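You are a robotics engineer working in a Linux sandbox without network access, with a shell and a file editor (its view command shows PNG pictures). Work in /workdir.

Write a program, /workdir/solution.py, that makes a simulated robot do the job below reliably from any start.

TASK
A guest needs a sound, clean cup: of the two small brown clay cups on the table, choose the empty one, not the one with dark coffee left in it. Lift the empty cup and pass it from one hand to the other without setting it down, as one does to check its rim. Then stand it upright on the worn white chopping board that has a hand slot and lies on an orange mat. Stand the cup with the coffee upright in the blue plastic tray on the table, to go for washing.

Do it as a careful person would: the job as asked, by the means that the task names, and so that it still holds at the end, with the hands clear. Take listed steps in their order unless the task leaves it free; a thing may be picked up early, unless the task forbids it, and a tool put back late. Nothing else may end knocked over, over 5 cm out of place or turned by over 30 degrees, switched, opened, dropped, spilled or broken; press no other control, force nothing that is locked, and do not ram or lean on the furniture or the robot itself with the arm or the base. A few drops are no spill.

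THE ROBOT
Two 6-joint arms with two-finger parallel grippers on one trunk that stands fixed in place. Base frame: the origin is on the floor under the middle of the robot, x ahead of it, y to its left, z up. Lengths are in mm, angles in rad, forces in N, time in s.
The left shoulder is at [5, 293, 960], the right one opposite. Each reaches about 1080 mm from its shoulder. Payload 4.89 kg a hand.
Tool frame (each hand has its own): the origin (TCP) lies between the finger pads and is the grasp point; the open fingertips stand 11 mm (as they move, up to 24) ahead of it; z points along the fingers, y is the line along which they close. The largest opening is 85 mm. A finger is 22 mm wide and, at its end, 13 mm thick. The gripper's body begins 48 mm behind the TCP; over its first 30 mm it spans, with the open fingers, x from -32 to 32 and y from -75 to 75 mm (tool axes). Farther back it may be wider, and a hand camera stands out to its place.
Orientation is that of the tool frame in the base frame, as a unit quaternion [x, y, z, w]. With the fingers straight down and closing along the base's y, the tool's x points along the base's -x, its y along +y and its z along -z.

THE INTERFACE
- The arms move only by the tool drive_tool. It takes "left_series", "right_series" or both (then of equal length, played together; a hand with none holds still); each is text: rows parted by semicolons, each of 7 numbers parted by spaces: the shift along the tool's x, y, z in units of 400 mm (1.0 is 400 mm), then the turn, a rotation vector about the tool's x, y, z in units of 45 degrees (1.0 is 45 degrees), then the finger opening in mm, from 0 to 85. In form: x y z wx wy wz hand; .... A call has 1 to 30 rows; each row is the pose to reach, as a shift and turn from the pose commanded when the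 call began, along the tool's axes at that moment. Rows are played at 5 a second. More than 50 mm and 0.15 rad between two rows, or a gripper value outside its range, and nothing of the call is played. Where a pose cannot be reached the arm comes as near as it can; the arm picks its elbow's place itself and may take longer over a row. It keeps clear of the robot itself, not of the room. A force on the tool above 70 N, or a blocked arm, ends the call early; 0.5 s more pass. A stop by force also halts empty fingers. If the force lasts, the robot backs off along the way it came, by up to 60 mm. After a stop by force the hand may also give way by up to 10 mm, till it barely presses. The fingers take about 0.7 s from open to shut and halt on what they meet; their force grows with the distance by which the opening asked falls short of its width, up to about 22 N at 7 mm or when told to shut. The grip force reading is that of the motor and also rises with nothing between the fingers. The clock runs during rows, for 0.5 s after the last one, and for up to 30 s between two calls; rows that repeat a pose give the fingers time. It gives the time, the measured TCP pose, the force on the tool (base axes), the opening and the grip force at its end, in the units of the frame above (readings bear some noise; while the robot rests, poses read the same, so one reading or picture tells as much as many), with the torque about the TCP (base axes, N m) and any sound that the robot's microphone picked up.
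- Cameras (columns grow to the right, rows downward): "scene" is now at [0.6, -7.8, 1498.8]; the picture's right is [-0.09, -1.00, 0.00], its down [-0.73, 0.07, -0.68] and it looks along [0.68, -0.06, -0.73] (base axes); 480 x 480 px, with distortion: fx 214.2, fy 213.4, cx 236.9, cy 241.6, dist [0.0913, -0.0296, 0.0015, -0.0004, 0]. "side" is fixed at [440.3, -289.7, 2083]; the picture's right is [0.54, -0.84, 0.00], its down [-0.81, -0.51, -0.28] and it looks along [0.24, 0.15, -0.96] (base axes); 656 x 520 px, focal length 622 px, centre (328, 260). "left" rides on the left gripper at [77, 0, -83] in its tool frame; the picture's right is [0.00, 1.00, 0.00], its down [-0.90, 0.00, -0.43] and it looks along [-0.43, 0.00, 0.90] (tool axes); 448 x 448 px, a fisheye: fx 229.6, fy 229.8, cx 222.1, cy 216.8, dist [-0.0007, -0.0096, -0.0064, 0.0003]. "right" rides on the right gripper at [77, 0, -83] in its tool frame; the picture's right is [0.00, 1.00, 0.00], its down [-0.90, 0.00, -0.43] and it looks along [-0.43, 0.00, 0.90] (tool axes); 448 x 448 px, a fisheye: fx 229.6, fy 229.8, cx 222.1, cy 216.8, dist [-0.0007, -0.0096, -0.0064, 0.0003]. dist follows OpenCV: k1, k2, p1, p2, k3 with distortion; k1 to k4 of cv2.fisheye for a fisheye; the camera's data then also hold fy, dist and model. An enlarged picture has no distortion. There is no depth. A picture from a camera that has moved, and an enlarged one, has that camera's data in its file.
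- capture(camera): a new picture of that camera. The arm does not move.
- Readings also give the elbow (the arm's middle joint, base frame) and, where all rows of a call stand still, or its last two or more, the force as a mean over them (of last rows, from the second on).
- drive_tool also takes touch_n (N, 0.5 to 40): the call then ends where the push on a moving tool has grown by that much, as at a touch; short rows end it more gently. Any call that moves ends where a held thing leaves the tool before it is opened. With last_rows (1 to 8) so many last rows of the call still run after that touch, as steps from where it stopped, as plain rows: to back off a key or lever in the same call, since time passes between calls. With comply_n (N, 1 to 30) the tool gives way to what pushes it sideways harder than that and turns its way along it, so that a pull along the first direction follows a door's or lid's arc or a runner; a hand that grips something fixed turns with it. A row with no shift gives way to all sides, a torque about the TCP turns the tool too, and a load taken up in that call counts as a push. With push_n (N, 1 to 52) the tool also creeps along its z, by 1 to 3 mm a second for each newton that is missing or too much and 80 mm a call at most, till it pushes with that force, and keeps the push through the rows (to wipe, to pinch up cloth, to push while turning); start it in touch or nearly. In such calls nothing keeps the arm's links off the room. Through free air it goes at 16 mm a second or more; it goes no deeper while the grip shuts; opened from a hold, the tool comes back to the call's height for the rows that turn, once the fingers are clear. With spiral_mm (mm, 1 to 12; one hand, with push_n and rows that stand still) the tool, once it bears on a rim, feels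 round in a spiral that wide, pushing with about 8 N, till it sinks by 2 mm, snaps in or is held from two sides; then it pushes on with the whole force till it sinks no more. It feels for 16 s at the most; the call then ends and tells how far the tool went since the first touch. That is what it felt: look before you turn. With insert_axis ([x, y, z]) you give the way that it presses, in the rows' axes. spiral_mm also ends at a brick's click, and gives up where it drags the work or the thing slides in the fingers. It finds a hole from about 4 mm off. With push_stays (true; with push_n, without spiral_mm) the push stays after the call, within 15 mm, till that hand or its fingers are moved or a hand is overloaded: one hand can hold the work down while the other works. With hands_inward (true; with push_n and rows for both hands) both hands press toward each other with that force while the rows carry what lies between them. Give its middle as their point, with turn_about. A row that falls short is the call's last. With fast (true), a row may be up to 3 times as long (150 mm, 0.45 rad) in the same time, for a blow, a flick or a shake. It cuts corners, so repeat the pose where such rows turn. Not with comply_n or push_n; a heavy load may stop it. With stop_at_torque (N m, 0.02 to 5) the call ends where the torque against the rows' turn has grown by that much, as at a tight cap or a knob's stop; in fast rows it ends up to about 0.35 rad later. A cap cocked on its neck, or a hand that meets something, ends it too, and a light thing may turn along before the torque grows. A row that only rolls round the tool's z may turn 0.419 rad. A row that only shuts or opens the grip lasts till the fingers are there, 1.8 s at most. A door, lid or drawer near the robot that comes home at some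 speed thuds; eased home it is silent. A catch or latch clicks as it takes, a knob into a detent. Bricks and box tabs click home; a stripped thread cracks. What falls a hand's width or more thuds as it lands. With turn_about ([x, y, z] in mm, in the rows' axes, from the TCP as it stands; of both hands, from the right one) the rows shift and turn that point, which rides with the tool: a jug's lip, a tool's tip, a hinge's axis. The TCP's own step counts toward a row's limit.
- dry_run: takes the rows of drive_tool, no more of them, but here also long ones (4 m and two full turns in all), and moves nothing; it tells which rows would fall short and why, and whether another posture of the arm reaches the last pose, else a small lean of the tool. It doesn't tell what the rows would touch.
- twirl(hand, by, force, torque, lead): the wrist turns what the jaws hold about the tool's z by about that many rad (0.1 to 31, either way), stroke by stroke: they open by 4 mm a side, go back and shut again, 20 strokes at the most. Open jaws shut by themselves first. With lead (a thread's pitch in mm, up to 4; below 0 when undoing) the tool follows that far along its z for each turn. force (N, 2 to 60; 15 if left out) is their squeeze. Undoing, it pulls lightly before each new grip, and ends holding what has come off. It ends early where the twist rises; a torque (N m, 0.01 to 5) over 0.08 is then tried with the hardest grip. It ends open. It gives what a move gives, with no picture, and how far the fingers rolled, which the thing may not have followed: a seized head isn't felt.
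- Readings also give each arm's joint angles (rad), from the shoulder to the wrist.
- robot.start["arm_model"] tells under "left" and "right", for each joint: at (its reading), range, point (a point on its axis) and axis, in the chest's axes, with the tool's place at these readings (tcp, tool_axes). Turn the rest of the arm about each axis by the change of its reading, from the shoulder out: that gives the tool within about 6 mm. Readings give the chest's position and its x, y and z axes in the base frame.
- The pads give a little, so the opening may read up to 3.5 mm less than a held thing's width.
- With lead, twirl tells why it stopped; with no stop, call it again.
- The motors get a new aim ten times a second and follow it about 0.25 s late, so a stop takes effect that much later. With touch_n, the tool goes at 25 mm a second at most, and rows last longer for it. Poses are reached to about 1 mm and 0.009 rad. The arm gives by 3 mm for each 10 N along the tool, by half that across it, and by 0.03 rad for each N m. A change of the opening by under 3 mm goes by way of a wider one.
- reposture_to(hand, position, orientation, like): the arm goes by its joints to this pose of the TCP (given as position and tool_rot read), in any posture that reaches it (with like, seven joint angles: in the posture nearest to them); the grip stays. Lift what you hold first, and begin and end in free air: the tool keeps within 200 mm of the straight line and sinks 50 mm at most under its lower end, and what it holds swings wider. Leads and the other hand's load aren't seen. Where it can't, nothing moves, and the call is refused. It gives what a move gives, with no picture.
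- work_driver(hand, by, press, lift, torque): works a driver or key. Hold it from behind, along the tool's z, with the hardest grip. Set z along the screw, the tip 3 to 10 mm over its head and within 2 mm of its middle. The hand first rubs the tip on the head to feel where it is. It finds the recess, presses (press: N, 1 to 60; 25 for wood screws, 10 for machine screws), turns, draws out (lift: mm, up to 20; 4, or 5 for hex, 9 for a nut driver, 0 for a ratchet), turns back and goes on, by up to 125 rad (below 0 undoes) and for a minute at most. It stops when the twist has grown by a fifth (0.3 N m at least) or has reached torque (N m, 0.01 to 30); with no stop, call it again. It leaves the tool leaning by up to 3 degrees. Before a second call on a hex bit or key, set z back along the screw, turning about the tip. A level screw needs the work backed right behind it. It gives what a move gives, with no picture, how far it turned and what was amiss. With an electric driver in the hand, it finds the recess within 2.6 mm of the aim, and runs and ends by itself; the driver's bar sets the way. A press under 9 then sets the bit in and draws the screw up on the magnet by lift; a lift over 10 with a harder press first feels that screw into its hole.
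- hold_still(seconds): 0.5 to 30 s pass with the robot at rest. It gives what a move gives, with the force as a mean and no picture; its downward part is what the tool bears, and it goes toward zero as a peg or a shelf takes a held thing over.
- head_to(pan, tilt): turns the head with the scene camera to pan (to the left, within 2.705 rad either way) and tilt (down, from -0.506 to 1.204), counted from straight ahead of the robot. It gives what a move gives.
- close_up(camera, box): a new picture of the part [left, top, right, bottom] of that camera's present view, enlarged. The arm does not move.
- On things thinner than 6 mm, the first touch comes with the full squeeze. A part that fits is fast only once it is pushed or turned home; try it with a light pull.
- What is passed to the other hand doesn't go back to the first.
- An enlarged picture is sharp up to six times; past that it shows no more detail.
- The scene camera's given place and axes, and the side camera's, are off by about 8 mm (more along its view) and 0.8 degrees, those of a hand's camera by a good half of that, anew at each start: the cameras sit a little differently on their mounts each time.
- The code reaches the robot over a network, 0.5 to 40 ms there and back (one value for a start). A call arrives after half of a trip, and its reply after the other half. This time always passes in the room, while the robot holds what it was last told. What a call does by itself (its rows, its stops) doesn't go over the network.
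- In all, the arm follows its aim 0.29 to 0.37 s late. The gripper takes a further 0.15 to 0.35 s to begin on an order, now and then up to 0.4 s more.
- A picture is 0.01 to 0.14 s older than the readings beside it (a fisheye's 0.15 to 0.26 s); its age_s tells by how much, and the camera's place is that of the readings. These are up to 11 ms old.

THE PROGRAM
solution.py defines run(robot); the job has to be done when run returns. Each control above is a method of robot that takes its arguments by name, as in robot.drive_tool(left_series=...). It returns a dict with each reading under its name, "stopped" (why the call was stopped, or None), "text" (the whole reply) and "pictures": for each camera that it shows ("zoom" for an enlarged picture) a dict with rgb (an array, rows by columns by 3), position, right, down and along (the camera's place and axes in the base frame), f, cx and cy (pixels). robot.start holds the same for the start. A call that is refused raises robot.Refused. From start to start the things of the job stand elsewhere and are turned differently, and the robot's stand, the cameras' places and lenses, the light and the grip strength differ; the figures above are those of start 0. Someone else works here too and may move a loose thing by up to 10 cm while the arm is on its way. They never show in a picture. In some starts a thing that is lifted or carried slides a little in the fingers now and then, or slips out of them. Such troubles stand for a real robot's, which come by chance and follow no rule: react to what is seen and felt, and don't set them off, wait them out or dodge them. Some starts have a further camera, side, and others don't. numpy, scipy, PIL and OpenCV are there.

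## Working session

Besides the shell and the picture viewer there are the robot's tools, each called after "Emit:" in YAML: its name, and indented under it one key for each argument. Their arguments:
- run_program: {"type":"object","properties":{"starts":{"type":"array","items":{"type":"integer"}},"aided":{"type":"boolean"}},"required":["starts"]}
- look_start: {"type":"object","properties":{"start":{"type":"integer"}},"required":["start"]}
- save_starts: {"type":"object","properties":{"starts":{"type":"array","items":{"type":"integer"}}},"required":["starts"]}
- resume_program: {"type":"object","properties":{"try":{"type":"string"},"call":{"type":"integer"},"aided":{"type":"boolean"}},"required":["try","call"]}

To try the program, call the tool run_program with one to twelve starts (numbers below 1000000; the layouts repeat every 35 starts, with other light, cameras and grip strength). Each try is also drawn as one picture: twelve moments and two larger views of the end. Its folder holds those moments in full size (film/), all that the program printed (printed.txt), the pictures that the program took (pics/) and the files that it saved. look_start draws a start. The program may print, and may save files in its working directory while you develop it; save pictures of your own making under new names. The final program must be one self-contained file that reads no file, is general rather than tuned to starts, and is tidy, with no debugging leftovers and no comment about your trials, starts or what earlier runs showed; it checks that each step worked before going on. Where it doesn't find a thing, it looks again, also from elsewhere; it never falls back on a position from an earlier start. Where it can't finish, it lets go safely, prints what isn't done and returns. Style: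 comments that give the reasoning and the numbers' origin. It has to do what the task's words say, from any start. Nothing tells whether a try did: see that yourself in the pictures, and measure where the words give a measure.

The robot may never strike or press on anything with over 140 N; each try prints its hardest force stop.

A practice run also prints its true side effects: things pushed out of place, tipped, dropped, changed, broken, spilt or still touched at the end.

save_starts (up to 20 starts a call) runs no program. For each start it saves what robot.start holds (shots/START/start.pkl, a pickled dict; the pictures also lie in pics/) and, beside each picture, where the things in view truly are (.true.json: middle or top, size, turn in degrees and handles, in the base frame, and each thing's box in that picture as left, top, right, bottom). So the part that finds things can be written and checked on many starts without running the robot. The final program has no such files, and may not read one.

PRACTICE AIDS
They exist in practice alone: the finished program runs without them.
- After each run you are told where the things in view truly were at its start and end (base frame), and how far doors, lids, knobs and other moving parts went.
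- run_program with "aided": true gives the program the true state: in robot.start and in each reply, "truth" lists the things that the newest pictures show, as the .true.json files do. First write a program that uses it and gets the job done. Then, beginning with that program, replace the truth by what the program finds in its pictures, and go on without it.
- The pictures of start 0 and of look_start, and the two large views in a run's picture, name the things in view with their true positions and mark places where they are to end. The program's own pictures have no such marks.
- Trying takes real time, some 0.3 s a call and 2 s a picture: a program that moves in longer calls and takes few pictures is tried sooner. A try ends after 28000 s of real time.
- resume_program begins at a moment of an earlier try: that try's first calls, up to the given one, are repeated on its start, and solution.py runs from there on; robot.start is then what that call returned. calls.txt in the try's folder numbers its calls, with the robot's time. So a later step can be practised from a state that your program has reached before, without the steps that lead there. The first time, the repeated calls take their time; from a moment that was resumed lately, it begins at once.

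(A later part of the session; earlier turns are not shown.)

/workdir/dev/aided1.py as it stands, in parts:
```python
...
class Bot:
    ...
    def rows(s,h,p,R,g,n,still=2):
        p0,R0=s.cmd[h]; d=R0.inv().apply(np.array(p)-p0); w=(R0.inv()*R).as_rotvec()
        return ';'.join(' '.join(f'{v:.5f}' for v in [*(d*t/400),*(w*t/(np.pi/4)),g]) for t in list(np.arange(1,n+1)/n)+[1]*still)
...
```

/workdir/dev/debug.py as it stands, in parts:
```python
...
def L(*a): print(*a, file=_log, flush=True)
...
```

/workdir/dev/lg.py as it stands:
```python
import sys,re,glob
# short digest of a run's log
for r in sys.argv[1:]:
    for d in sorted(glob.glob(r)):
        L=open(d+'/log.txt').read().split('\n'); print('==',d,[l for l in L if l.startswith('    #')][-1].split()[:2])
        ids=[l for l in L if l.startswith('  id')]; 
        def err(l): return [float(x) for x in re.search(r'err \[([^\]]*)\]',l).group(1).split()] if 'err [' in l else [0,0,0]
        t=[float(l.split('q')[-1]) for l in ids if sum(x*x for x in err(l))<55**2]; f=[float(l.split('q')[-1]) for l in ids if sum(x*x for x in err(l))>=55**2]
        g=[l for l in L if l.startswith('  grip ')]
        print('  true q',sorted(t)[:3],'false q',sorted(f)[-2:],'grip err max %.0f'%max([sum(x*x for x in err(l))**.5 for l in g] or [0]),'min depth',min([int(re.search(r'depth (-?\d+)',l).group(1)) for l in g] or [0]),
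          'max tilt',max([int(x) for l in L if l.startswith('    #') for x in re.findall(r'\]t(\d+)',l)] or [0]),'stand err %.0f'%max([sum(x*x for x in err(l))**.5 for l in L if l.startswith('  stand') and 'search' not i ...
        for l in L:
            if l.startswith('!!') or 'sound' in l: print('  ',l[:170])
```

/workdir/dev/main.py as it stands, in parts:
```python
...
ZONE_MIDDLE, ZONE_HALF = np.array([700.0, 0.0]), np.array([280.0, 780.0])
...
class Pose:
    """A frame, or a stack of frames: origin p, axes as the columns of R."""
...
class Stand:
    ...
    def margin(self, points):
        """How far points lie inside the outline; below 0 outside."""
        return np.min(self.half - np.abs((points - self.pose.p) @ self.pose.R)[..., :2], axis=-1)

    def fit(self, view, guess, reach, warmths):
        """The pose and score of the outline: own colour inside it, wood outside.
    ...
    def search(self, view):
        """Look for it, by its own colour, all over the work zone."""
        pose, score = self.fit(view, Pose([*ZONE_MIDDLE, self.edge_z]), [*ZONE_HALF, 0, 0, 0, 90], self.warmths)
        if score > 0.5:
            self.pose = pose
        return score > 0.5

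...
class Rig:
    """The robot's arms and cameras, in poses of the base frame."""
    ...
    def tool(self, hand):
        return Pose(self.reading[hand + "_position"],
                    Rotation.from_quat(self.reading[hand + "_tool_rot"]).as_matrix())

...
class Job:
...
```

Emit:
run_program:
  starts: [46,25,23,47,48,49]
  aided: true

```text
start 46: the program ran to its end; ended at 137 s after 84 calls; force stops 0; side effects: none; picture: runs/017_start46/film.png
truly, at the start (base frame, mm): clay salsa cup middle [712.0, -26.0, 926.0], turned 4.0 degrees; worn chopping board top [724.0, 373.0, 911.0], turned -93.0 degrees; clay salsa cup middle [751.0, -149.0, 926.0], turned 173.0 degrees; plastic tray middle [700.0, -410.0, 914.0], turned -90.0 degrees; worn chopping board middle [724.0, 373.0, 906.0], turned -93.0 degrees; third table drawer middle [734.0, 60.0, 782.0], slid to 0.0 (shut 0.0, open 330.0)
truly, at the end (base frame, mm): clay salsa cup middle [722.0, 372.0, 937.0], turned 48.0 degrees; worn chopping board top [724.0, 373.0, 911.0], turned -93.0 degrees; clay salsa cup middle [691.0, -410.0, 930.0], turned 175.0 degrees; plastic tray middle [700.0, -410.0, 914.0], turned -90.0 degrees; non-slip mat middle [758.0, 488.0, 901.0], turned -85.0 degrees; worn chopping board middle [724.0, 373.0, 906.0], turned -93.0 degrees; fourth table drawer middle [734.0, -515.0, 782.0], slid to 0.0 (shut 0.0, open 330.0); second table drawer middle [734.0, 635.0, 782.0], slid to 0.0 (shut 0.0, open 330.0); plum tomato middle [822.0, 784.0, 929.0]; kitchen timer dial middle [910.0, -670.0, 948.0], turned to 0.0 degrees (shut 0.0, open 355.0)
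truly, parts that move: third table drawer slides from 0 (shut) to 330 (open) mm: 0 at the start, 0 to 0 on the way, 0 at the end; fourth table drawer slides from 0 (shut) to 330 (open) mm: 0 at the start, 0 to 0 on the way, 0 at the end; second table drawer slides from 0 (shut) to 330 (open) mm: 0 at the start, 0 to 0 on the way, 0 at the end; kitchen timer dial turns from 0 (shut) to 355 (open) degrees: 0 at the start, 0 to 0 on the way, 0 at the end; tortilla press lever turns from -1 (shut) to 112 (open) degrees: 112 at the start, 112 to 112 on the way, 112 at the end
Done.

start 25: the program ran to its end; ended at 140 s after 85 calls; force stops 0; side effects: none; picture: runs/017_start25/film.png
truly, at the start (base frame, mm): clay salsa cup middle [675.0, 7.0, 926.0], turned -102.0 degrees; worn chopping board top [724.0, 323.0, 911.0], turned -93.0 degrees; clay salsa cup middle [708.0, -181.0, 926.0], turned -101.0 degrees; plastic tray middle [700.0, -460.0, 914.0], turned -90.0 degrees; worn chopping board middle [724.0, 323.0, 906.0], turned -93.0 degrees
truly, at the end (base frame, mm): clay salsa cup middle [725.0, 327.0, 937.0], turned -68.0 degrees; worn chopping board top [724.0, 323.0, 911.0], turned -93.0 degrees; clay salsa cup middle [694.0, -460.0, 930.0], turned -102.0 degrees; plastic tray middle [700.0, -460.0, 914.0], turned -90.0 degrees; non-slip mat middle [758.0, 438.0, 901.0], turned -85.0 degrees; worn chopping board middle [724.0, 323.0, 906.0], turned -93.0 degrees; plum tomato middle [822.0, 734.0, 929.0]; fourth table drawer middle [734.0, -565.0, 782.0], slid to 0.0 (shut 0.0, open 330.0); second table drawer middle [734.0, 585.0, 782.0], slid to 0.0 (shut 0.0, open 330.0); plum tomato middle [808.0, 803.0, 930.0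]
truly, parts that move: fourth table drawer slides from 0 (shut) to 330 (open) mm: 0 at the start, 0 to 0 on the way, 0 at the end; second table drawer slides from 0 (shut) to 330 (open) mm: 0 at the start, 0 to 0 on the way, 0 at the end; third table drawer slides from 0 (shut) to 330 (open) mm: 0 at the start, 0 to 0 on the way, 0 at the end; tortilla press lever turns from -1 (shut) to 112 (open) degrees: 112 at the start, 112 to 112 on the way, 112 at the end; kitchen timer dial turns from 0 (shut) to 355 (open) degrees: 0 at the start, 0 to 0 on the way, 0 at the end
Done.

start 23: the program ran to its end; ended at 167 s after 121 calls; force stops 0; side effects: none; picture: runs/017_start23/film.png
truly, at the start (base frame, mm): clay salsa cup middle [669.0, 31.0, 926.0], turned -55.0 degrees; worn chopping board top [724.0, 373.0, 911.0], turned -93.0 degrees; clay salsa cup middle [754.0, -169.0, 926.0], turned -159.0 degrees; plastic tray middle [700.0, -410.0, 914.0], turned -90.0 degrees; worn chopping board middle [724.0, 373.0, 906.0], turned -93.0 degrees
truly, at the end (base frame, mm): clay salsa cup middle [724.0, 374.0, 937.0], turned -27.0 degrees; worn chopping board top [724.0, 373.0, 911.0], turned -93.0 degrees; clay salsa cup middle [693.0, -407.0, 930.0], turned -157.0 degrees; plastic tray middle [700.0, -410.0, 914.0], turned -90.0 degrees; non-slip mat middle [758.0, 488.0, 901.0], turned -85.0 degrees; worn chopping board middle [724.0, 373.0, 906.0], turned -93.0 degrees; fourth table drawer middle [734.0, -515.0, 782.0], slid to 0.0 (shut 0.0, open 330.0); second table drawer middle [734.0, 635.0, 782.0], slid to 0.0 (shut 0.0, open 330.0); plum tomato middle [822.0, 784.0, 929.0]; kitchen timer dial middle [910.0, -670.0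, 948.0], turned to 0.0 degrees (shut 0.0, open 355.0)
truly, parts that move: fourth table drawer slides from 0 (shut) to 330 (open) mm: 0 at the start, 0 to 0 on the way, 0 at the end; second table drawer slides from 0 (shut) to 330 (open) mm: 0 at the start, 0 to 0 on the way, 0 at the end; kitchen timer dial turns from 0 (shut) to 355 (open) degrees: 0 at the start, 0 to 0 on the way, 0 at the end; third table drawer slides from 0 (shut) to 330 (open) mm: 0 at the start, 0 to 0 on the way, 0 at the end; tortilla press lever turns from -1 (shut) to 112 (open) degrees: 112 at the start, 112 to 112 on the way, 112 at the end
Done.

start 47: the program ran to its end; ended at 142 s after 91 calls; force stops 0; side effects: none; picture: runs/017_start47/film.png
truly, at the start (base frame, mm): clay salsa cup middle [568.0, -81.0, 926.0], turned -176.0 degrees; worn chopping board top [674.0, 323.0, 911.0], turned -93.0 degrees; clay salsa cup middle [714.0, -124.0, 926.0], turned -65.0 degrees; plastic tray middle [650.0, -460.0, 914.0], turned -90.0 degrees; worn chopping board middle [674.0, 323.0, 906.0], turned -93.0 degrees; non-slip mat middle [708.0, 438.0, 901.0], turned -85.0 degrees; third table drawer middle [684.0, 10.0, 782.0], slid to 0.0 (shut 0.0, open 330.0)
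truly, at the end (base frame, mm): clay salsa cup middle [674.0, 323.0, 937.0], turned -153.0 degrees; worn chopping board top [674.0, 323.0, 911.0], turned -93.0 degrees; clay salsa cup middle [655.0, -451.0, 930.0], turned -64.0 degrees; plastic tray middle [650.0, -460.0, 914.0], turned -90.0 degrees; non-slip mat middle [708.0, 438.0, 901.0], turned -85.0 degrees; worn chopping board middle [674.0, 323.0, 906.0], turned -93.0 degrees; plum tomato middle [772.0, 734.0, 929.0]; second table drawer middle [684.0, 585.0, 782.0], slid to 0.0 (shut 0.0, open 330.0); fourth table drawer middle [684.0, -565.0, 782.0], slid to 0.0 (shut 0.0, open 330.0); plum tomato middle [758.0, 803.0, 930.0]; kitchen timer dial middle [860.0, -720.0, 948.0], turned to 0.0 degrees (shut 0.0, open 355.0); kitchen timer middle [860.0, -720.0, 917.0], turned -90.0 degrees
truly, parts that move: third table drawer slides from 0 (shut) to 330 (open) mm: 0 at the start, 0 to 0 on the way, 0 at the end; fourth table drawer slides from 0 (shut) to 330 (open) mm: 0 at the start, 0 to 0 on the way, 0 at the end; second table drawer slides from 0 (shut) to 330 (open) mm: 0 at the start, 0 to 0 on the way, 0 at the end; kitchen timer dial turns from 0 (shut) to 355 (open) degrees: 0 at the start, 0 to 0 on the way, 0 at the end; tortilla press lever turns from -1 (shut) to 112 (open) degrees: 112 at the start, 112 to 112 on the way, 112 at the end
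Done.

start 48: the program ran to its end; ended at 137 s after 85 calls; force stops 0; side effects: none; picture: runs/017_start48/film.png
truly, at the start (base frame, mm): clay salsa cup middle [596.0, 29.0, 926.0], turned -134.0 degrees; worn chopping board top [674.0, 373.0, 911.0], turned -93.0 degrees; clay salsa cup middle [696.0, -169.0, 926.0], turned 23.0 degrees; plastic tray middle [645.0, -502.0, 914.0], turned 92.0 degrees; tortilla press lever middle [920.0, -151.0, 1170.0], turned to 112.0 degrees (shut -1.0, open 112.0); worn chopping board middle [674.0, 373.0, 906.0], turned -93.0 degrees; third table drawer middle [684.0, 60.0, 782.0], slid to 0.0 (shut 0.0, open 330.0)
truly, at the end (base frame, mm): clay salsa cup middle [677.0, 371.0, 937.0], turned -104.0 degrees; worn chopping board top [674.0, 373.0, 911.0], turned -93.0 degrees; clay salsa cup middle [637.0, -501.0, 930.0], turned 26.0 degrees; plastic tray middle [645.0, -502.0, 914.0], turned 92.0 degrees; non-slip mat middle [708.0, 488.0, 901.0], turned -85.0 degrees; worn chopping board middle [674.0, 373.0, 906.0], turned -93.0 degrees; fourth table drawer middle [684.0, -515.0, 782.0], slid to 0.0 (shut 0.0, open 330.0); kitchen timer dial middle [860.0, -670.0, 948.0], turned to 0.0 degrees (shut 0.0, open 355.0); plum tomato middle [772.0, 784.0, 929.0]; second table drawer middle [684.0, 635.0, 782.0], slid to 0.0 (shut 0.0, open 330.0); kitchen timer middle [860.0, -670.0, 917.0], turned -90.0 degrees; plum tomato middle [758.0, 853.0, 930.0]
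truly, parts that move: tortilla press lever turns from -1 (shut) to 112 (open) degrees: 112 at the start, 112 to 112 on the way, 112 at the end; third table drawer slides from 0 (shut) to 330 (open) mm: 0 at the start, 0 to 0 on the way, 0 at the end; fourth table drawer slides from 0 (shut) to 330 (open) mm: 0 at the start, 0 to 0 on the way, 0 at the end; kitchen timer dial turns from 0 (shut) to 355 (open) degrees: 0 at the start, 0 to 0 on the way, 0 at the end; second table drawer slides from 0 (shut) to 330 (open) mm: 0 at the start, 0 to 0 on the way, 0 at the end
Done.

start 49: the program ran to its end; ended at 135 s after 85 calls; force stops 0; side effects: none; picture: runs/017_start49/film.png
truly, at the start (base frame, mm): clay salsa cup middle [760.0, -17.0, 926.0], turned -97.0 degrees; worn chopping board top [774.0, 373.0, 911.0], turned -93.0 degrees; clay salsa cup middle [807.0, -167.0, 926.0], turned -42.0 degrees; plastic tray middle [750.0, -410.0, 914.0], turned -90.0 degrees; worn chopping board middle [774.0, 373.0, 906.0], turned -93.0 degrees; third table drawer middle [784.0, 60.0, 782.0], slid to 0.0 (shut 0.0, open 330.0)
truly, at the end (base frame, mm): clay salsa cup middle [775.0, 373.0, 937.0], turned -66.0 degrees; worn chopping board top [774.0, 373.0, 911.0], turned -93.0 degrees; clay salsa cup middle [744.0, -412.0, 930.0], turned -38.0 degrees; plastic tray middle [750.0, -410.0, 914.0], turned -90.0 degrees; non-slip mat middle [808.0, 488.0, 901.0], turned -85.0 degrees; worn chopping board middle [774.0, 373.0, 906.0], turned -93.0 degrees; fourth table drawer middle [784.0, -515.0, 782.0], slid to 0.0 (shut 0.0, open 330.0)
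truly, parts that move: third table drawer slides from 0 (shut) to 330 (open) mm: 0 at the start, 0 to 0 on the way, 0 at the end; fourth table drawer slides from 0 (shut) to 330 (open) mm: 0 at the start, 0 to 0 on the way, 0 at the end; tortilla press lever turns from -1 (shut) to 112 (open) degrees: 112 at the start, 112 to 112 on the way, 112 at the end; second table drawer slides from 0 (shut) to 330 (open) mm: 0 at the start, 0 to 0 on the way, 0 at the end; kitchen timer dial turns from 0 (shut) to 355 (open) degrees: 0 at the start, 0 to 0 on the way, 0 at the end
Done.
```

```bash
cd /workdir; python dev/lg.py 'runs/017_*'; sed -n '/^> survey/,/^> pick/p' runs/017_start23/log.txt | cut -c1-150 | head -40
```

```text
== runs/017_start23 ['#118', 't165.4']
  true q [0.46, 0.47, 0.51] false q [0.37, 0.41] grip err max 7 min depth 23 max tilt 3 stand err 14
== runs/017_start25 ['#80', 't137.2']
  true q [0.66, 0.69, 0.71] false q [0.2] grip err max 5 min depth 23 max tilt 3 stand err 11
== runs/017_start46 ['#79', 't133.7']
  true q [0.35, 0.37, 0.59] false q [0.51, 0.53] grip err max 4 min depth 23 max tilt 4 stand err 11
== runs/017_start47 ['#86', 't139.3']
  true q [0.38, 0.41, 0.42] false q [0.24, 0.52] grip err max 4 min depth 23 max tilt 3 stand err 13
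== runs/017_start48 ['#80', 't134.0']
  true q [0.57, 0.6, 0.62] false q [0.46] grip err max 4 min depth 16 max tilt 4 stand err 8
== runs/017_start49 ['#80', 't132.1']
  true q [0.57, 0.59, 0.62] false q [0.56] grip err max 3 min depth 17 max tilt 3 stand err 10
> survey
    #4 t5.5 l[ 540  541 1150] w85.0 g0 F[-0.1  0.1 -0.3] r[ 540 -540 1150] w85.1 g0 F[ 0.1 -0.2 -1.1] [669, 31, 926]t0 [754, -169, 926]t0   
    #5 t6.7  [669, 31, 926]t0 [754, -169, 926]t0   
  stand chopping board [731.  382.1 911. ] err [7.  9.1] q0.89 search
  stand tray [ 715.5 -451.5  929. ] err [ 15.5 -41.5] q0.67 search
  id empty cup [679.2  25.9 949. ] err [10.2 -5.1  0. ] tilt 0.0/0 q0.77
  id coffee cup [ 771.6 -178.3  949. ] err [17.6 -9.3  0. ] tilt 0.0/0 q0.52
  id coffee cup [962.  -53.2 949. ] err [208.  115.8   0. ] tilt 0.0/0 q0.37
  id empty cup [776.2 773.7 949. ] err [107.2 742.7   0. ] tilt 0.0/0 q0.19
  id empty cup [904.1  -2.8 949. ] err [150.1 166.2   0. ] tilt 0.0/0 q0.21
    #12 t11.0  [669, 31, 926]t0 [754, -169, 926]t0   
  id empty cup [684.3  20.4 949. ] err [ 15.3 -10.6   0. ] tilt 0.0/0 q0.68
  id coffee cup [ 771.2 -187.   949. ] err [ 17.2 -18.    0. ] tilt 0.0/0 q0.47
  id coffee cup [963.9 -57.6 949. ] err [209.9 111.4   0. ] tilt 0.0/0 q0.36
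  id empty cup [782.1 777.7 949. ] err [113.1 746.7   0. ] tilt 0.0/0 q0.20
  id empty cup [901.2 -22.4 949. ] err [147.2 146.6   0. ] tilt 0.0/0 q0.30
    #19 t14.8  [669, 31, 926]t0 [754, -169, 926]t0   
  id empty cup [676.4  31.2 949. ] err [7.4 0.2 0. ] tilt 0.0/0 q0.77
  id coffee cup [ 769. -174.  949.] err [15. -5.  0.] tilt 0.0/0 q0.51
  id coffee cup [956.2 -49.3 949. ] err [202.2 119.7   0. ] tilt 0.0/0 q0.37
  id empty cup [ 927.1 -716.7  949. ] err [ 173.1 -547.7    0. ] tilt 0.0/0 q0.08
  id empty cup [892.9  -7.6 949. ] err [138.9 161.4   0. ] tilt 0.0/0 q0.23
    #26 t21.5 l[ 621  120 1179] w85.0 g0 F[ 0.6 -0.1  0.2] [669, 31, 926]t0 [754, -169, 926]t0   
  id empty cup [665.6  31.6 949. ] err [-3.4  0.6  0. ] tilt 0.0/0 q0.83
  id coffee cup [ 751.6 -166.8  949. ] err [-2.4  2.2  0. ] tilt 0.0/0 q0.76
    #28 t26.8 l[ 540  540 1151] w85.0 g0 F[-0.8  0.7  0.8] [669, 31, 926]t0 [754, -169, 926]t0   
  stand tray [ 700. -424.  929.] err [  0. -14.] q0.72 0.48
  stand chopping board [721.2 372.  911. ] err [-2.8 -1. ] q0.94 0.76
  surveyed [('empty cup', 'err [-3.4  0.6  0. ] tilt 0.0/0'), ('coffee cup', 'err [-2.4  2.2  0. ] tilt 0.0/0')]
> pick right empty cup -18.0 65.0
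> survey
    #75 t109.2 l[ 541  540 1152] w32.0 g0 F[-0.5  0.6  0. ] r[ 540 -540 1150] w32.2 g0 F[ 0.4 -0.1 -1.3] [724, 374, 937]t0 [754, -169, 926]t0   
    #76 t110.5  [724, 374, 937]t0 [754, -169, 926]t0   
  stand chopping board [727.5 373.5 911. ] err [3.5 0.5] q0.71 search
  stand tray [ 705.8 -433.   929. ] err [  5.8 -23. ] q0.61 search
  id empty cup [735.5 378.4 960. ] err [11.5  4.4  0. ] tilt 0.0/0 q0.84
  id coffee cup [ 769.3 -175.7  949. ] err [15.3 -6.7  0. ] tilt 0.0/0 q0.56
  id coffee cup [958.  -56.3 949. ] err [204.  112.7   0. ] tilt 0.0/0 q0.36
  id empty cup [899.2 -28.7 949. ] err [145.2 140.3   0. ] tilt 0.0/0 q0.29
  id empty cup [775.7 771.7 949. ] err [ 51.7 397.7 -11. ] tilt 0.0/0 q0.23
```

```bash
cd /workdir; cat > dev/inject.py <<'E'

# ================= fault injection (development only)
_F = {'mode': None, 'done': False}
def _drop(rig, hand):
    _F['done'] = True; L('## inject', _F['mode'], hand)
    rig.reading = rig.robot.drive_tool(**{hand + '_series': ';'.join(f'0 0 0 0 0 0 {w}' for w in (16, 16, 16, 0, 0, 0))})
def _armed(m): return _F['mode'] == m and not _F['done']
def _in(n): return any(f.name == n for f in traceback.extract_stack())
_take0 = Job.take
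def _take(s, hand, *a):
    if _armed('A') and _in('hand_over'): _drop(s.rig, 'right')
    return _take0(s, hand, *a)
Job.take = _take
_wd0 = Job.withdraw
def _wd(s, hand):
    if _armed('C') and _in('hand_over'): _drop(s.rig, 'left')
    return _wd0(s, hand)
Job.withdraw = _wd
_ser0 = Rig.series
def _ser(rig, rows):
    out = _ser0(rig, rows); job = _S['job']
    for mode, hand, stand, off in (('D', 'left', 'board', 0), ('E', 'right', 'tray', 0), ('F', 'right', 'tray', 25), ('G', 'right', 'tray', -20)):
        if _armed(mode) and _in('leg') and not _in('hold_at') and hand in rows:
            cups = (rig.tool(hand) * Pose(rows[hand][:, :3]) * job.held[hand]).p
            m = getattr(job, stand).margin(cups) - off
            if m[0] < 0 < m[-1]:
                i = int(np.argmin(abs(m))); r = out[hand + '_series'].split(';')
                for j in range(max(i - 1, 0), min(i + 2, len(r))): r[j] = ' '.join(r[j].split()[:6] + ['16'])
                out[hand + '_series'] = ';'.join(r); _F['done'] = True; L('## inject', mode, i, len(r))
    return out
Rig.series = _ser
_run2 = run
def run(robot):
    x = int([t for t in robot.start['truth'] if 'cup' in t['name']][0]['centre'][0])
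    _F['mode'] = MODES.get(x); print('inject', _F['mode'])
    _run2(robot)
E
(cat dev/main.py dev/debug.py dev/inject.py; echo "MODES={680:'A',596:'C',760:'D',654:'E',714:'F',699:'G'}") > solution.py
```

```text
(no output)
```

Emit:
run_program:
  starts: [9,13,14,18,19,21]
  aided: true

```text
start 9: the program ran to its end; ended at 201 s after 123 calls; force stops 0; side effects: none; picture: runs/018_start9/film.png
truly, at the start (base frame, mm): clay salsa cup middle [680.0, 18.0, 926.0], turned -163.0 degrees; worn chopping board top [724.0, 373.0, 911.0], turned -93.0 degrees; clay salsa cup middle [730.0, -150.0, 926.0], turned -90.0 degrees; plastic tray middle [660.0, -401.0, 914.0], turned -91.0 degrees; worn chopping board middle [724.0, 373.0, 906.0], turned -93.0 degrees
truly, at the end (base frame, mm): clay salsa cup middle [718.0, 371.0, 937.0], turned -91.0 degrees; worn chopping board top [724.0, 373.0, 911.0], turned -93.0 degrees; clay salsa cup middle [661.0, -405.0, 930.0], turned -86.0 degrees; plastic tray middle [660.0, -401.0, 914.0], turned -91.0 degrees; non-slip mat middle [758.0, 488.0, 901.0], turned -85.0 degrees; worn chopping board middle [724.0, 373.0, 906.0], turned -93.0 degrees; fourth table drawer middle [734.0, -515.0, 782.0], slid to 0.0 (shut 0.0, open 330.0); second table drawer middle [734.0, 635.0, 782.0], slid to 0.0 (shut 0.0, open 330.0); plum tomato middle [822.0, 784.0, 929.0]; kitchen timer dial middle [910.0, -670.0, 948.0], turned to 0.0 degrees (shut 0.0, open 355.0)
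truly, parts that move: fourth table drawer slides from 0 (shut) to 330 (open) mm: 0 at the start, 0 to 0 on the way, 0 at the end; second table drawer slides from 0 (shut) to 330 (open) mm: 0 at the start, 0 to 0 on the way, 0 at the end; kitchen timer dial turns from 0 (shut) to 355 (open) degrees: 0 at the start, 0 to 0 on the way, 0 at the end; third table drawer slides from 0 (shut) to 330 (open) mm: 0 at the start, 0 to 0 on the way, 0 at the end; tortilla press lever turns from -1 (shut) to 112 (open) degrees: 112 at the start, 112 to 112 on the way, 112 at the end
inject A
Setback: the left fingers missed the cup's wall
Done.

start 13: the program ran to its end; ended at 172 s after 111 calls; force stops 0; side effects: none; picture: runs/018_start13/film.png
truly, at the start (base frame, mm): clay salsa cup middle [596.0, 29.0, 926.0], turned -134.0 degrees; worn chopping board top [674.0, 373.0, 911.0], turned -93.0 degrees; clay salsa cup middle [696.0, -169.0, 926.0], turned 23.0 degrees; plastic tray middle [645.0, -502.0, 914.0], turned 92.0 degrees; worn chopping board middle [674.0, 373.0, 906.0], turned -93.0 degrees
truly, at the end (base frame, mm): clay salsa cup middle [667.0, 374.0, 937.0], turned -101.0 degrees; worn chopping board top [674.0, 373.0, 911.0], turned -93.0 degrees; clay salsa cup middle [646.0, -489.0, 930.0], turned 25.0 degrees; plastic tray middle [645.0, -502.0, 914.0], turned 92.0 degrees; non-slip mat middle [708.0, 488.0, 901.0], turned -85.0 degrees; worn chopping board middle [674.0, 373.0, 906.0], turned -93.0 degrees; fourth table drawer middle [684.0, -515.0, 782.0], slid to 0.0 (shut 0.0, open 330.0); kitchen timer dial middle [860.0, -670.0, 948.0], turned to 0.0 degrees (shut 0.0, open 355.0); plum tomato middle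 [772.0, 784.0, 929.0]; second table drawer middle [684.0, 635.0, 782.0], slid to 0.0 (shut 0.0, open 330.0); kitchen timer middle [860.0, -670.0, 917.0], turned -90.0 degrees; plum tomato middle [758.0, 853.0, 930.0]
truly, parts that move: fourth table drawer slides from 0 (shut) to 330 (open) mm: 0 at the start, 0 to 0 on the way, 0 at the end; kitchen timer dial turns from 0 (shut) to 355 (open) degrees: 0 at the start, 0 to 0 on the way, 0 at the end; second table drawer slides from 0 (shut) to 330 (open) mm: 0 at the start, 0 to 0 on the way, 0 at the end; third table drawer slides from 0 (shut) to 330 (open) mm: 0 at the start, 0 to 0 on the way, 0 at the end; tortilla press lever turns from -1 (shut) to 112 (open) degrees: 112 at the start, 112 to 112 on the way, 112 at the end
inject C
Setback: the cup is no longer in the left hand
Done.

start 14: the program ran to its end; ended at 166 s after 106 calls; force stops 0; side effects: none; picture: runs/018_start14/film.png
truly, at the start (base frame, mm): clay salsa cup middle [760.0, -17.0, 926.0], turned -97.0 degrees; worn chopping board top [774.0, 373.0, 911.0], turned -93.0 degrees; clay salsa cup middle [807.0, -167.0, 926.0], turned -42.0 degrees; plastic tray middle [750.0, -410.0, 914.0], turned -90.0 degrees; worn chopping board middle [774.0, 373.0, 906.0], turned -93.0 degrees
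truly, at the end (base frame, mm): clay salsa cup middle [771.0, 369.0, 937.0], turned -64.0 degrees; worn chopping board top [774.0, 373.0, 911.0], turned -93.0 degrees; clay salsa cup middle [741.0, -420.0, 930.0], turned -39.0 degrees; plastic tray middle [750.0, -410.0, 914.0], turned -90.0 degrees; non-slip mat middle [808.0, 488.0, 901.0], turned -85.0 degrees; worn chopping board middle [774.0, 373.0, 906.0], turned -93.0 degrees; fourth table drawer middle [784.0, -515.0, 782.0], slid to 0.0 (shut 0.0, open 330.0)
truly, parts that move: fourth table drawer slides from 0 (shut) to 330 (open) mm: 0 at the start, 0 to 0 on the way, 0 at the end; third table drawer slides from 0 (shut) to 330 (open) mm: 0 at the start, 0 to 0 on the way, 0 at the end; tortilla press lever turns from -1 (shut) to 112 (open) degrees: 112 at the start, 112 to 112 on the way, 112 at the end; second table drawer slides from 0 (shut) to 330 (open) mm: 0 at the start, 0 to 0 on the way, 0 at the end; kitchen timer dial turns from 0 (shut) to 355 (open) degrees: 0 at the start, 0 to 0 on the way, 0 at the end
inject D
Setback: the cup has slid too far in the left hand
Done.

start 18: the program ran to its end; ended at 174 s after 111 calls; force stops 0; side effects: spilled 5 ml or g; something was spilt; picture: runs/018_start18/film.png
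truly, at the start (base frame, mm): clay salsa cup middle [654.0, 27.0, 926.0], turned -145.0 degrees; worn chopping board top [724.0, 373.0, 911.0], turned -93.0 degrees; clay salsa cup middle [708.0, -203.0, 926.0], turned -4.0 degrees; plastic tray middle [668.0, -456.0, 914.0], turned -2.0 degrees
truly, at the end (base frame, mm): clay salsa cup middle [726.0, 373.0, 937.0], turned -114.0 degrees; worn chopping board top [724.0, 373.0, 911.0], turned -93.0 degrees; clay salsa cup middle [666.0, -467.0, 930.0], turned 4.0 degrees; plastic tray middle [667.0, -469.0, 914.0], turned -2.0 degrees; non-slip mat middle [758.0, 488.0, 901.0], turned -85.0 degrees; worn chopping board middle [724.0, 373.0, 906.0], turned -93.0 degrees; fourth table drawer middle [734.0, -515.0, 782.0], slid to 0.0 (shut 0.0, open 330.0); second table drawer middle [734.0, 635.0, 782.0], slid to 0.0 (shut 0.0, open 330.0); plum tomato middle [822.0, 784.0, 929.0]; kitchen timer dial middle [910.0, -670.0, 948.0], turned to 0.0 degrees (shut 0.0, open 355.0)
truly, parts that move: fourth table drawer slides from 0 (shut) to 330 (open) mm: 0 at the start, 0 to 0 on the way, 0 at the end; second table drawer slides from 0 (shut) to 330 (open) mm: 0 at the start, 0 to 0 on the way, 0 at the end; kitchen timer dial turns from 0 (shut) to 355 (open) degrees: 0 at the start, 0 to 0 on the way, 0 at the end; third table drawer slides from 0 (shut) to 330 (open) mm: 0 at the start, 0 to 0 on the way, 0 at the end; tortilla press lever turns from -1 (shut) to 112 (open) degrees: 112 at the start, 112 to 112 on the way, 112 at the end
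inject E
Setback: the cup is no longer in the right hand
Done.

start 19: the program ran to its end; ended at 138 s after 86 calls; force stops 0; side effects: none; picture: runs/018_start19/film.png
truly, at the start (base frame, mm): clay salsa cup middle [714.0, 91.0, 926.0], turned -159.0 degrees; worn chopping board top [724.0, 423.0, 911.0], turned -93.0 degrees; clay salsa cup middle [756.0, -84.0, 926.0], turned -138.0 degrees; plastic tray middle [700.0, -360.0, 914.0], turned -90.0 degrees; worn chopping board middle [724.0, 423.0, 906.0], turned -93.0 degrees
truly, at the end (base frame, mm): clay salsa cup middle [717.0, 426.0, 937.0], turned -132.0 degrees; worn chopping board top [724.0, 423.0, 911.0], turned -93.0 degrees; clay salsa cup middle [699.0, -356.0, 930.0], turned -138.0 degrees; plastic tray middle [700.0, -361.0, 914.0], turned -90.0 degrees; worn chopping board middle [724.0, 423.0, 906.0], turned -93.0 degrees; non-slip mat middle [758.0, 538.0, 901.0], turned -85.0 degrees; fourth table drawer middle [734.0, -465.0, 782.0], slid to 0.0 (shut 0.0, open 330.0); kitchen timer dial middle [910.0, -620.0, 948.0], turned to 0.0 degrees (shut 0.0, open 355.0); second table drawer middle [734.0, 685.0, 782.0], slid to 0.0 (shut 0.0, open 330.0); kitchen timer middle [910.0, -620.0, 917.0], turned -90.0 degrees
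truly, parts that move: fourth table drawer slides from 0 (shut) to 330 (open) mm: 0 at the start, 0 to 0 on the way, 0 at the end; kitchen timer dial turns from 0 (shut) to 355 (open) degrees: 0 at the start, 0 to 0 on the way, 0 at the end; second table drawer slides from 0 (shut) to 330 (open) mm: 0 at the start, 0 to 0 on the way, 0 at the end; third table drawer slides from 0 (shut) to 330 (open) mm: 0 at the start, 0 to 0 on the way, 0 at the end; tortilla press lever turns from -1 (shut) to 112 (open) degrees: 112 at the start, 112 to 112 on the way, 112 at the end
inject F
Done.

start 21: the program ran to its end; ended at 173 s after 106 calls; force stops 0; side effects: none; picture: runs/018_start21/film.png
truly, at the start (base frame, mm): clay salsa cup middle [699.0, 13.0, 926.0], turned 164.0 degrees; worn chopping board top [724.0, 323.0, 911.0], turned -93.0 degrees; clay salsa cup middle [758.0, -215.0, 926.0], turned -73.0 degrees; plastic tray middle [700.0, -460.0, 914.0], turned -90.0 degrees; tortilla press lever middle [970.0, -201.0, 1170.0], turned to 112.0 degrees (shut -1.0, open 112.0); tortilla press middle [970.0, -421.0, 967.0], turned -90.0 degrees
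truly, at the end (base frame, mm): clay salsa cup middle [726.0, 321.0, 937.0], turned -169.0 degrees; worn chopping board top [724.0, 323.0, 911.0], turned -93.0 degrees; clay salsa cup middle [701.0, -459.0, 930.0], turned -60.0 degrees; plastic tray middle [699.0, -471.0, 914.0], turned -90.0 degrees; non-slip mat middle [758.0, 438.0, 901.0], turned -85.0 degrees; worn chopping board middle [724.0, 323.0, 906.0], turned -93.0 degrees; plum tomato middle [822.0, 734.0, 929.0]; fourth table drawer middle [734.0, -565.0, 782.0], slid to 0.0 (shut 0.0, open 330.0); second table drawer middle [734.0, 585.0, 782.0], slid to 0.0 (shut 0.0, open 330.0); plum tomato middle [808.0, 803.0, 930.0]
truly, parts that move: tortilla press lever turns from -1 (shut) to 112 (open) degrees: 112 at the start, 112 to 112 on the way, 112 at the end; fourth table drawer slides from 0 (shut) to 330 (open) mm: 0 at the start, 0 to 0 on the way, 0 at the end; second table drawer slides from 0 (shut) to 330 (open) mm: 0 at the start, 0 to 0 on the way, 0 at the end; third table drawer slides from 0 (shut) to 330 (open) mm: 0 at the start, 0 to 0 on the way, 0 at the end; kitchen timer dial turns from 0 (shut) to 355 (open) degrees: 0 at the start, 0 to 0 on the way, 0 at the end
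inject G
Setback: the cup is no longer in the right hand
Done.
```

```bash
cd /workdir; python dev/lg.py 'runs/018_*'
```

```text
== runs/018_start13 ['#106', 't169.4']
  true q [0.51, 0.63, 0.64] false q [0.36, 0.37] grip err max 58 min depth 24 max tilt 38 stand err 24
   !! deliver the cup is no longer in the left hand
== runs/018_start14 ['#101', 't163.6']
  true q [0.58, 0.59, 0.61] false q [0.21, 0.56] grip err max 4 min depth 4 max tilt 3 stand err 13
   !! deliver the cup has slid too far in the left hand
== runs/018_start18 ['#106', 't171.2']
  true q [0.56, 0.66, 0.67] false q [] grip err max 125 min depth 19 max tilt 3 stand err 10
   !! deliver the cup is no longer in the right hand
== runs/018_start19 ['#81', 't135.7']
  true q [0.58, 0.68, 0.71] false q [0.39, 0.58] grip err max 11 min depth 24 max tilt 3 stand err 12
== runs/018_start21 ['#101', 't170.1']
  true q [0.57, 0.58, 0.59] false q [0.4, 0.55] grip err max 131 min depth 21 max tilt 3 stand err 17
   !! deliver the cup is no longer in the right hand
== runs/018_start9 ['#118', 't199.1']
  true q [0.48, 0.55, 0.57] false q [0.31, 0.35] grip err max 4 min depth 19 max tilt 2 stand err 12
   !! take the left fingers missed the cup's wall
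   !! hand_over the left fingers missed the cup's wall
```

```bash
cd /workdir; python - <<'E'
import glob,re,numpy as np
n=0
for d in sorted(glob.glob('runs/01[2-7]_*')):
    n+=1; prev=None; stage=''; held=False
    for l in open(d+'/log.txt'):
        if l.startswith('>'): stage=l.strip()
        c=re.findall(r'\[(-?\d+), (-?\d+), (-?\d+)\]t(\d+)',l)
        if l.startswith('    #') and len(c)==2:
            c=np.array(c,float)
            if prev is not None and stage.startswith(('> pick','> survey')):
                for i in (0,1):
                    j=np.linalg.norm(c[i,:2]-prev[i,:2])
                    if j>15: print(d[5:],stage,'cup',i,round(j),l.split()[0:5])
            prev=c
print(n)
E
```

```text
012_start7 > pick right empty cup -18.0 65.0 cup 0 65 ['#42', 't57.0', 'r[554', '9', '995]']
013_start15 > pick right empty cup -18.0 65.0 cup 0 58 ['#17', 't17.8', 'r[', '562', '-110']
014_start19 > pick right empty cup -18.0 65.0 cup 0 83 ['#14', 't17.4', 'r[663', '46', '996]']
014_start25 > pick right empty cup -18.0 65.0 cup 0 66 ['#21', 't20.9', 'r[623', '-39', '995]']
014_start26 > pick right empty cup -18.0 65.0 cup 0 87 ['#14', 't16.8', 'r[557', '-39', '993]']
015_start27 > pick right empty cup -18.0 65.0 cup 0 62 ['#14', 't17.5', 'r[662', '18', '994]']
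015_start29 > pick right empty cup -18.0 65.0 cup 0 78 ['#14', 't16.9', 'r[603', '38', '996]']
015_start33 > pick right empty cup -18.0 65.0 cup 0 82 ['#17', 't18.7', 'r[643', '69', '994]']
016_start35 > pick right empty cup -18.0 65.0 cup 0 55 ['#14', 't16.3', 'r[599', '-97', '993]']
016_start37 > pick right empty cup -18.0 65.0 cup 0 70 ['#14', 't17.2', 'r[595', '20', '996]']
016_start39 > pick right empty cup -18.0 65.0 cup 0 55 ['#14', 't16.4', 'r[', '552', '-123']
016_start40 > pick right empty cup -18.0 65.0 cup 0 94 ['#14', 't16.3', 'r[', '599', '-119']
016_start45 > pick right empty cup -18.0 65.0 cup 0 69 ['#14', 't17.3', 'r[578', '-23', '996]']
017_start23 > pick right empty cup -18.0 65.0 cup 0 74 ['#34', 't34.8', 'r[616', '-14', '994]']
017_start47 > pick right empty cup -18.0 65.0 cup 0 53 ['#14', 't16.1', 'r[', '516', '-125']
45
```

```bash
cd /workdir; grep -n '#\|"""' dev/main.py | grep -iv '^\S*\s*# ---' | cut -c1-190 | sed -n 1,150p; awk 'length>110' dev/main.py | wc -l; python -m pyflakes dev/main.py 2>/dev/null
```

```text
1:"""Pass the empty clay cup from hand to hand onto the board; stand the coffee cup in the tray.
6:"""
15:# The table top, and the part of it (middle, half sizes) that the arms can work on.
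19:# The cup, as measured in side and top views. Its lip is a round bead on a ring; the cup's
20:# frame sits in the middle of that ring, z up.
24:WALL_LEAN = 20.0        # the wall's flare: pads leaning so hold the cup level
25:WALL_WIDTHS = (3, 13)   # grip readings on the wall: 6 to 9 thick, less the pads' give
26:COFFEE_DEPTH = 26.0     # the coffee's surface lies this far under the ring
27:# Lip scores, the share of the outline that fits: a cup shows over half of it even among
28:# fingers and shadows, while a wider clay plate can lend it one arc, about 0.4.
31:# The pinch. The fingertips stand 24 ahead of the TCP when shut. They go as deep as they can,
32:# since a deep grip outlasts a slide: nearly the pad's 37 mm, but short of the coffee.
35:LEAST_DEPTH = 11.0      # with less than this left, the cup is put down and gripped anew
36:MOST_TILT = 20.0        # likewise at this tilt; the coffee would reach the lip at 30
37:AJAR = 32.0             # leaves 12 of play on each side of the wall
38:HOVER = 25.0            # fingertips this far over the rim for the last look
39:# Two hands on opposite walls would meet at the knuckles. Swung this far about their
40:# closing axes, one back and one forward, they pass each other.
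43:# A cup that slips tips about the pinch till its foot, 80 away, lands: from 15 up that is 11
44:# degrees, which spills nothing. So the cups travel this far over whatever is under them.
46:PASSING_HEIGHT = 65.0   # for the hand-over the cup is plainly in the air, over its own height
47:LEG = 110.0             # the grip is checked after about this much of the way
49:ROUNDS = 12             # three do the job; the rest are for setbacks
53:    """A step didn't work out; the hands are freed and the table is looked at again."""
59:    """A frame, or a stack of frames: origin p, axes as the columns of R."""
72:        """Rows of directions given in this frame, in the outer frame."""
76:        """Rows of points given in this frame, in the outer frame."""
83:        """A tool pose drawn back along its fingers."""
91:    """The pose for a shift and a rotation vector (six numbers, or rows of six)."""
110:    """Distance as seen from above."""
115:    """Shares of a way for rows that start and end softly; two more rows let the arm settle."""
120:    """The tool's pose in the cup's frame for a pinch of the wall at this bearing."""
125:    # The swing turns about the middle of the gripped part, so the pads stay square on the wall.
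131:    """Where on the cup the tool is, as a bearing in the cup's frame."""
137:    """The cup's frame turned upright the shortest way."""
142:    """Fingers straight down, the hand camera on the robot's side of them."""
147:    """250 over the table and out to the side: clear of all, and out of the scene camera's way."""
154:    """A picture in which points of the base frame can be looked up."""
163:        """OpenCV's camera models; rays far outside the picture are held at its outside."""
181:        """The colours at rows of points; black outside the picture."""
191:    """Over 0.2 on wood and clay, near 0 on the board and on coffee, about -0.1 on the tray."""
196:    """0 for red, 1 for yellow: clay has 0.3, the wood 0.4 to 0.55; grey is drawn toward 0.6.
199:    """
206:    """1 on clay, with 0.06 of hue allowed for colour casts; 0 on wood, red things and grey."""
211:    """The nudge within +-reach that scores best, by differential evolution.
215:    """
230:    """How a hand camera really sits, and the fit's score, from its view of the open fingers.
234:    """
241:    reach = np.array([10, 10, 20, 1, 1, 1.0])   # over three times the stated mounting errors
253:    """0 to 1 for each cup: how much of its lip's outline lies on an edge with clay inside.
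256:    """
263:    # Against the table the hue changes, against the cup's own wall only the shade. Each is
264:    # counted in units of about twice the wood's grain.
267:    # An edge that crosses the outline is something else's, and so is that of a black finger.
273:    """The cup's pose and score. The guess is nudged in the pivot's frame, and pulls back."""
276:    # The narrowest band is 1.3 pixels, but no less than the hand-made lip is out of round.
289:    """The likeliest places of standing cups in an area, best first."""
302:    """Which cup it is, by the spot where coffee would lie; None if the near wall hides that."""
306:    spots = spots[np.linalg.norm(at_lip, axis=1) < 38]      # 7 inside the cup's mouth
309:    # Red less blue: shaded clay keeps 0.6 of the lip's, coffee 0.1, be it black or mirroring
310:    # grey. A dark finger may cover half of the spot, hence a percentile over the median.
316:    """A rectangular thing that a cup is to stand on or in."""
324:        """How far points lie inside the outline; below 0 outside."""
328:        """The pose and score of the outline: own colour inside it, wood outside.
331:        """
353:        """Look for it, by its own colour, all over the work zone."""
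360:        """Find it near its last place, with a hand camera; True if it is in view.
364:        """
376:    """The robot's arms and cameras, in poses of the base frame."""
394:        """The shift and rotation vector (rad) from the tool to goals, in the tool's axes."""
399:        """For each hand its rows of ways, as the robot's text."""
418:        """Go straight to the goals and stand still for the next picture."""
421:            # Rows play at 5 a second. Easing makes the longest 1.6 times the mean, so a mean of
422:            # 28 mm or 0.085 rad stays under the limits; what 28 rows can't cover is left over.
435:        """Creep to the goal; True if a touch (or the loss of the load) ended the move."""
443:        """Six still rows cover the gripper's delay (0.75 s at most) and most of its stroke."""
454:        """A close-up from the scene camera of about 260 mm round a point."""
467:        # Sizes, the heights of the outline and of the floor over the table, the range of warmth.
471:        self.cups = {}      # where each cup was last seen standing
472:        self.held = {}      # for each hand that holds a cup: the cup's pose in the tool frame
479:        """The height of what a cup stands on there."""
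486:        """The height of the tallest thing that this cup would meet over each point."""
487:        near = FOOT_R + 22      # twice the error of a fitted outline, added to the foot
491:            # The tray's wall, rim and rounded foot together, is 15 wide.
498:        """Whether the cup stands upright and wholly inside its goal, clear of the tray's wall."""
506:        """Correct the hand cameras, which sit up to 12 mm off, by the view of their fingers."""
508:        # Something dark behind a finger spoils the fit (0.75 when clear); elsewhere it is gone.
521:        """(score, kind, pose) of the cup at rest near a point."""
523:        # The camera's errors shift the cup along the line of sight by up to 6% from afar.
528:            # A cup that slipped may lean on the tray's wall or the board's edge.
536:        """Find the board, the tray and the cups; in doubt, look again from elsewhere."""
555:                rig.reading = rig.robot.head_to(pan=pan, tilt=0.7)      # 0.7 rad centres the table
567:        # At a slant and from a metre away, the scene camera's 0.8 degrees shift places by tens
568:        # of mm. The parked hands look straight down on board and tray from a third as far, and
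569:        # their two corrections give that of the cups between them.
579:        """Find a standing cup with the hand camera: it may be moved by 100, and misjudged by 25."""
584:                # Seen from low down, a plate further off can pass for a cup, so nearness counts too.
591:        """Measure how the cup sits in the hand now; gives its pose in the base frame."""
595:        # Leave out the part of the lip that the fingers hide; else the fit shrinks away from it.
598:        # Between the pads it can slide (tool x, z), swivel (about y) and sag (about x). A fit
599:        # is good to 5 mm, so the known pose is only given up for a clearly better one.
615:        """A pinch that has room and is in reach. The far side, where tall things stand, is never used.
619:        """
623:            # The outer finger and its knuckle reach 135 from the cup's axis at a cup's height,
624:            # 25 to each side; the fingertip comes down near the table 65 from the axis.
638:        """Hover over the wall till two looks agree: someone may be moving the cup."""
649:                back += 60      # a wider view, in which the fingers hide less
657:                back = hover + 40   # the hand may have to swing round to another side
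661:        """From the hover pose, lower the fingers astride the wall and shut them."""
672:        """Bring the held cup's frame to a point, level and turned by this much."""
678:        """Pinch the cup and lift it this far over all that is near."""
685:        """The nearest spot that both hands reach well, over the table and off the coffee cup."""
687:        # No nearer to the robot than the cup or the board's middle, so surely over the table.
694:        """The taker pinches the opposite wall; only then does the giver let go."""
722:        """Carry the cup toward a point, low over the ground, and stop where that is flat."""
728:        # Up and down go at 45 degrees, which keeps the flaring wall clear as well as the foot.
732:        # Stop before each climb too: a cup that has sagged would catch on the obstacle.
740:        # 14 mm a row is 70 mm/s; eased, that tilts the coffee by under 3 degrees.
747:        """Set the held cup down where it is; True once it bears on something."""
751:        # A slide may bring the foot down sooner than reckoned, so all of it goes by touch:
752:        # 3 N is about the cup's weight. The last part is slow, and reaches 20 too far.
758:        """Draw the open fingers out along the wall, to 45 over the rim."""
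763:        """Stand the held cup in the middle of its goal, which may be moved meanwhile."""
771:            # Tall things stand beyond the goals, so a cup that is far out is first drawn back.
787:        """After a setback: draw empty hands out, then set down what is still held."""
789:        rig.reading = rig.robot.hold_still(seconds=1.0)     # till a sliding cup has come to rest
790:        # Of two hands on the cup, the one that had it first has the proven grip.
802:        """Get one cup from where it stands to its goal."""
803:        # The hand on the board's side ends with the empty cup. The other starts with it.
809:        else:       # once passed, the empty cup stays with the second hand
815:        """Each round looks at the table and does the first step that isn't done."""
1
```

```bash
cd /workdir; awk 'length>110 {print FILENAME": "FNR": "$0}' dev/main.py; python - <<'E'
s=open('dev/main.py').read()
s=s.replace('''        pose, score = self.fit(view, Pose([*ZONE_MIDDLE, self.edge_z]), [*ZONE_HALF, 0, 0, 0, 90], self.warmths)
''','''        middle = Pose([*ZONE_MIDDLE, self.edge_z])
        pose, score = self.fit(view, middle, [*ZONE_HALF, 0, 0, 0, 90], self.warmths)
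''')
s=s.replace('''        """Look for it, by its own colour, all over the work zone."""''','''        """Look for it, by its own colour, all over the work zone; over half of it must fit."""''')
open('dev/main.py','w').write(s)
E
cp dev/main.py solution.py; python -c "import solution"; rm -rf __pycache__; awk 'length>110' solution.py | wc -l; grep -n -i 'open(\|pickle\|truth\|start [0-9]\|trial' solution.py; md5sum solution.py
```

```text
dev/main.py: 354:         pose, score = self.fit(view, Pose([*ZONE_MIDDLE, self.edge_z]), [*ZONE_HALF, 0, 0, 0, 90], self.warmths)
0
9cf3fd725475023d294a3312a6d88814  solution.py
```

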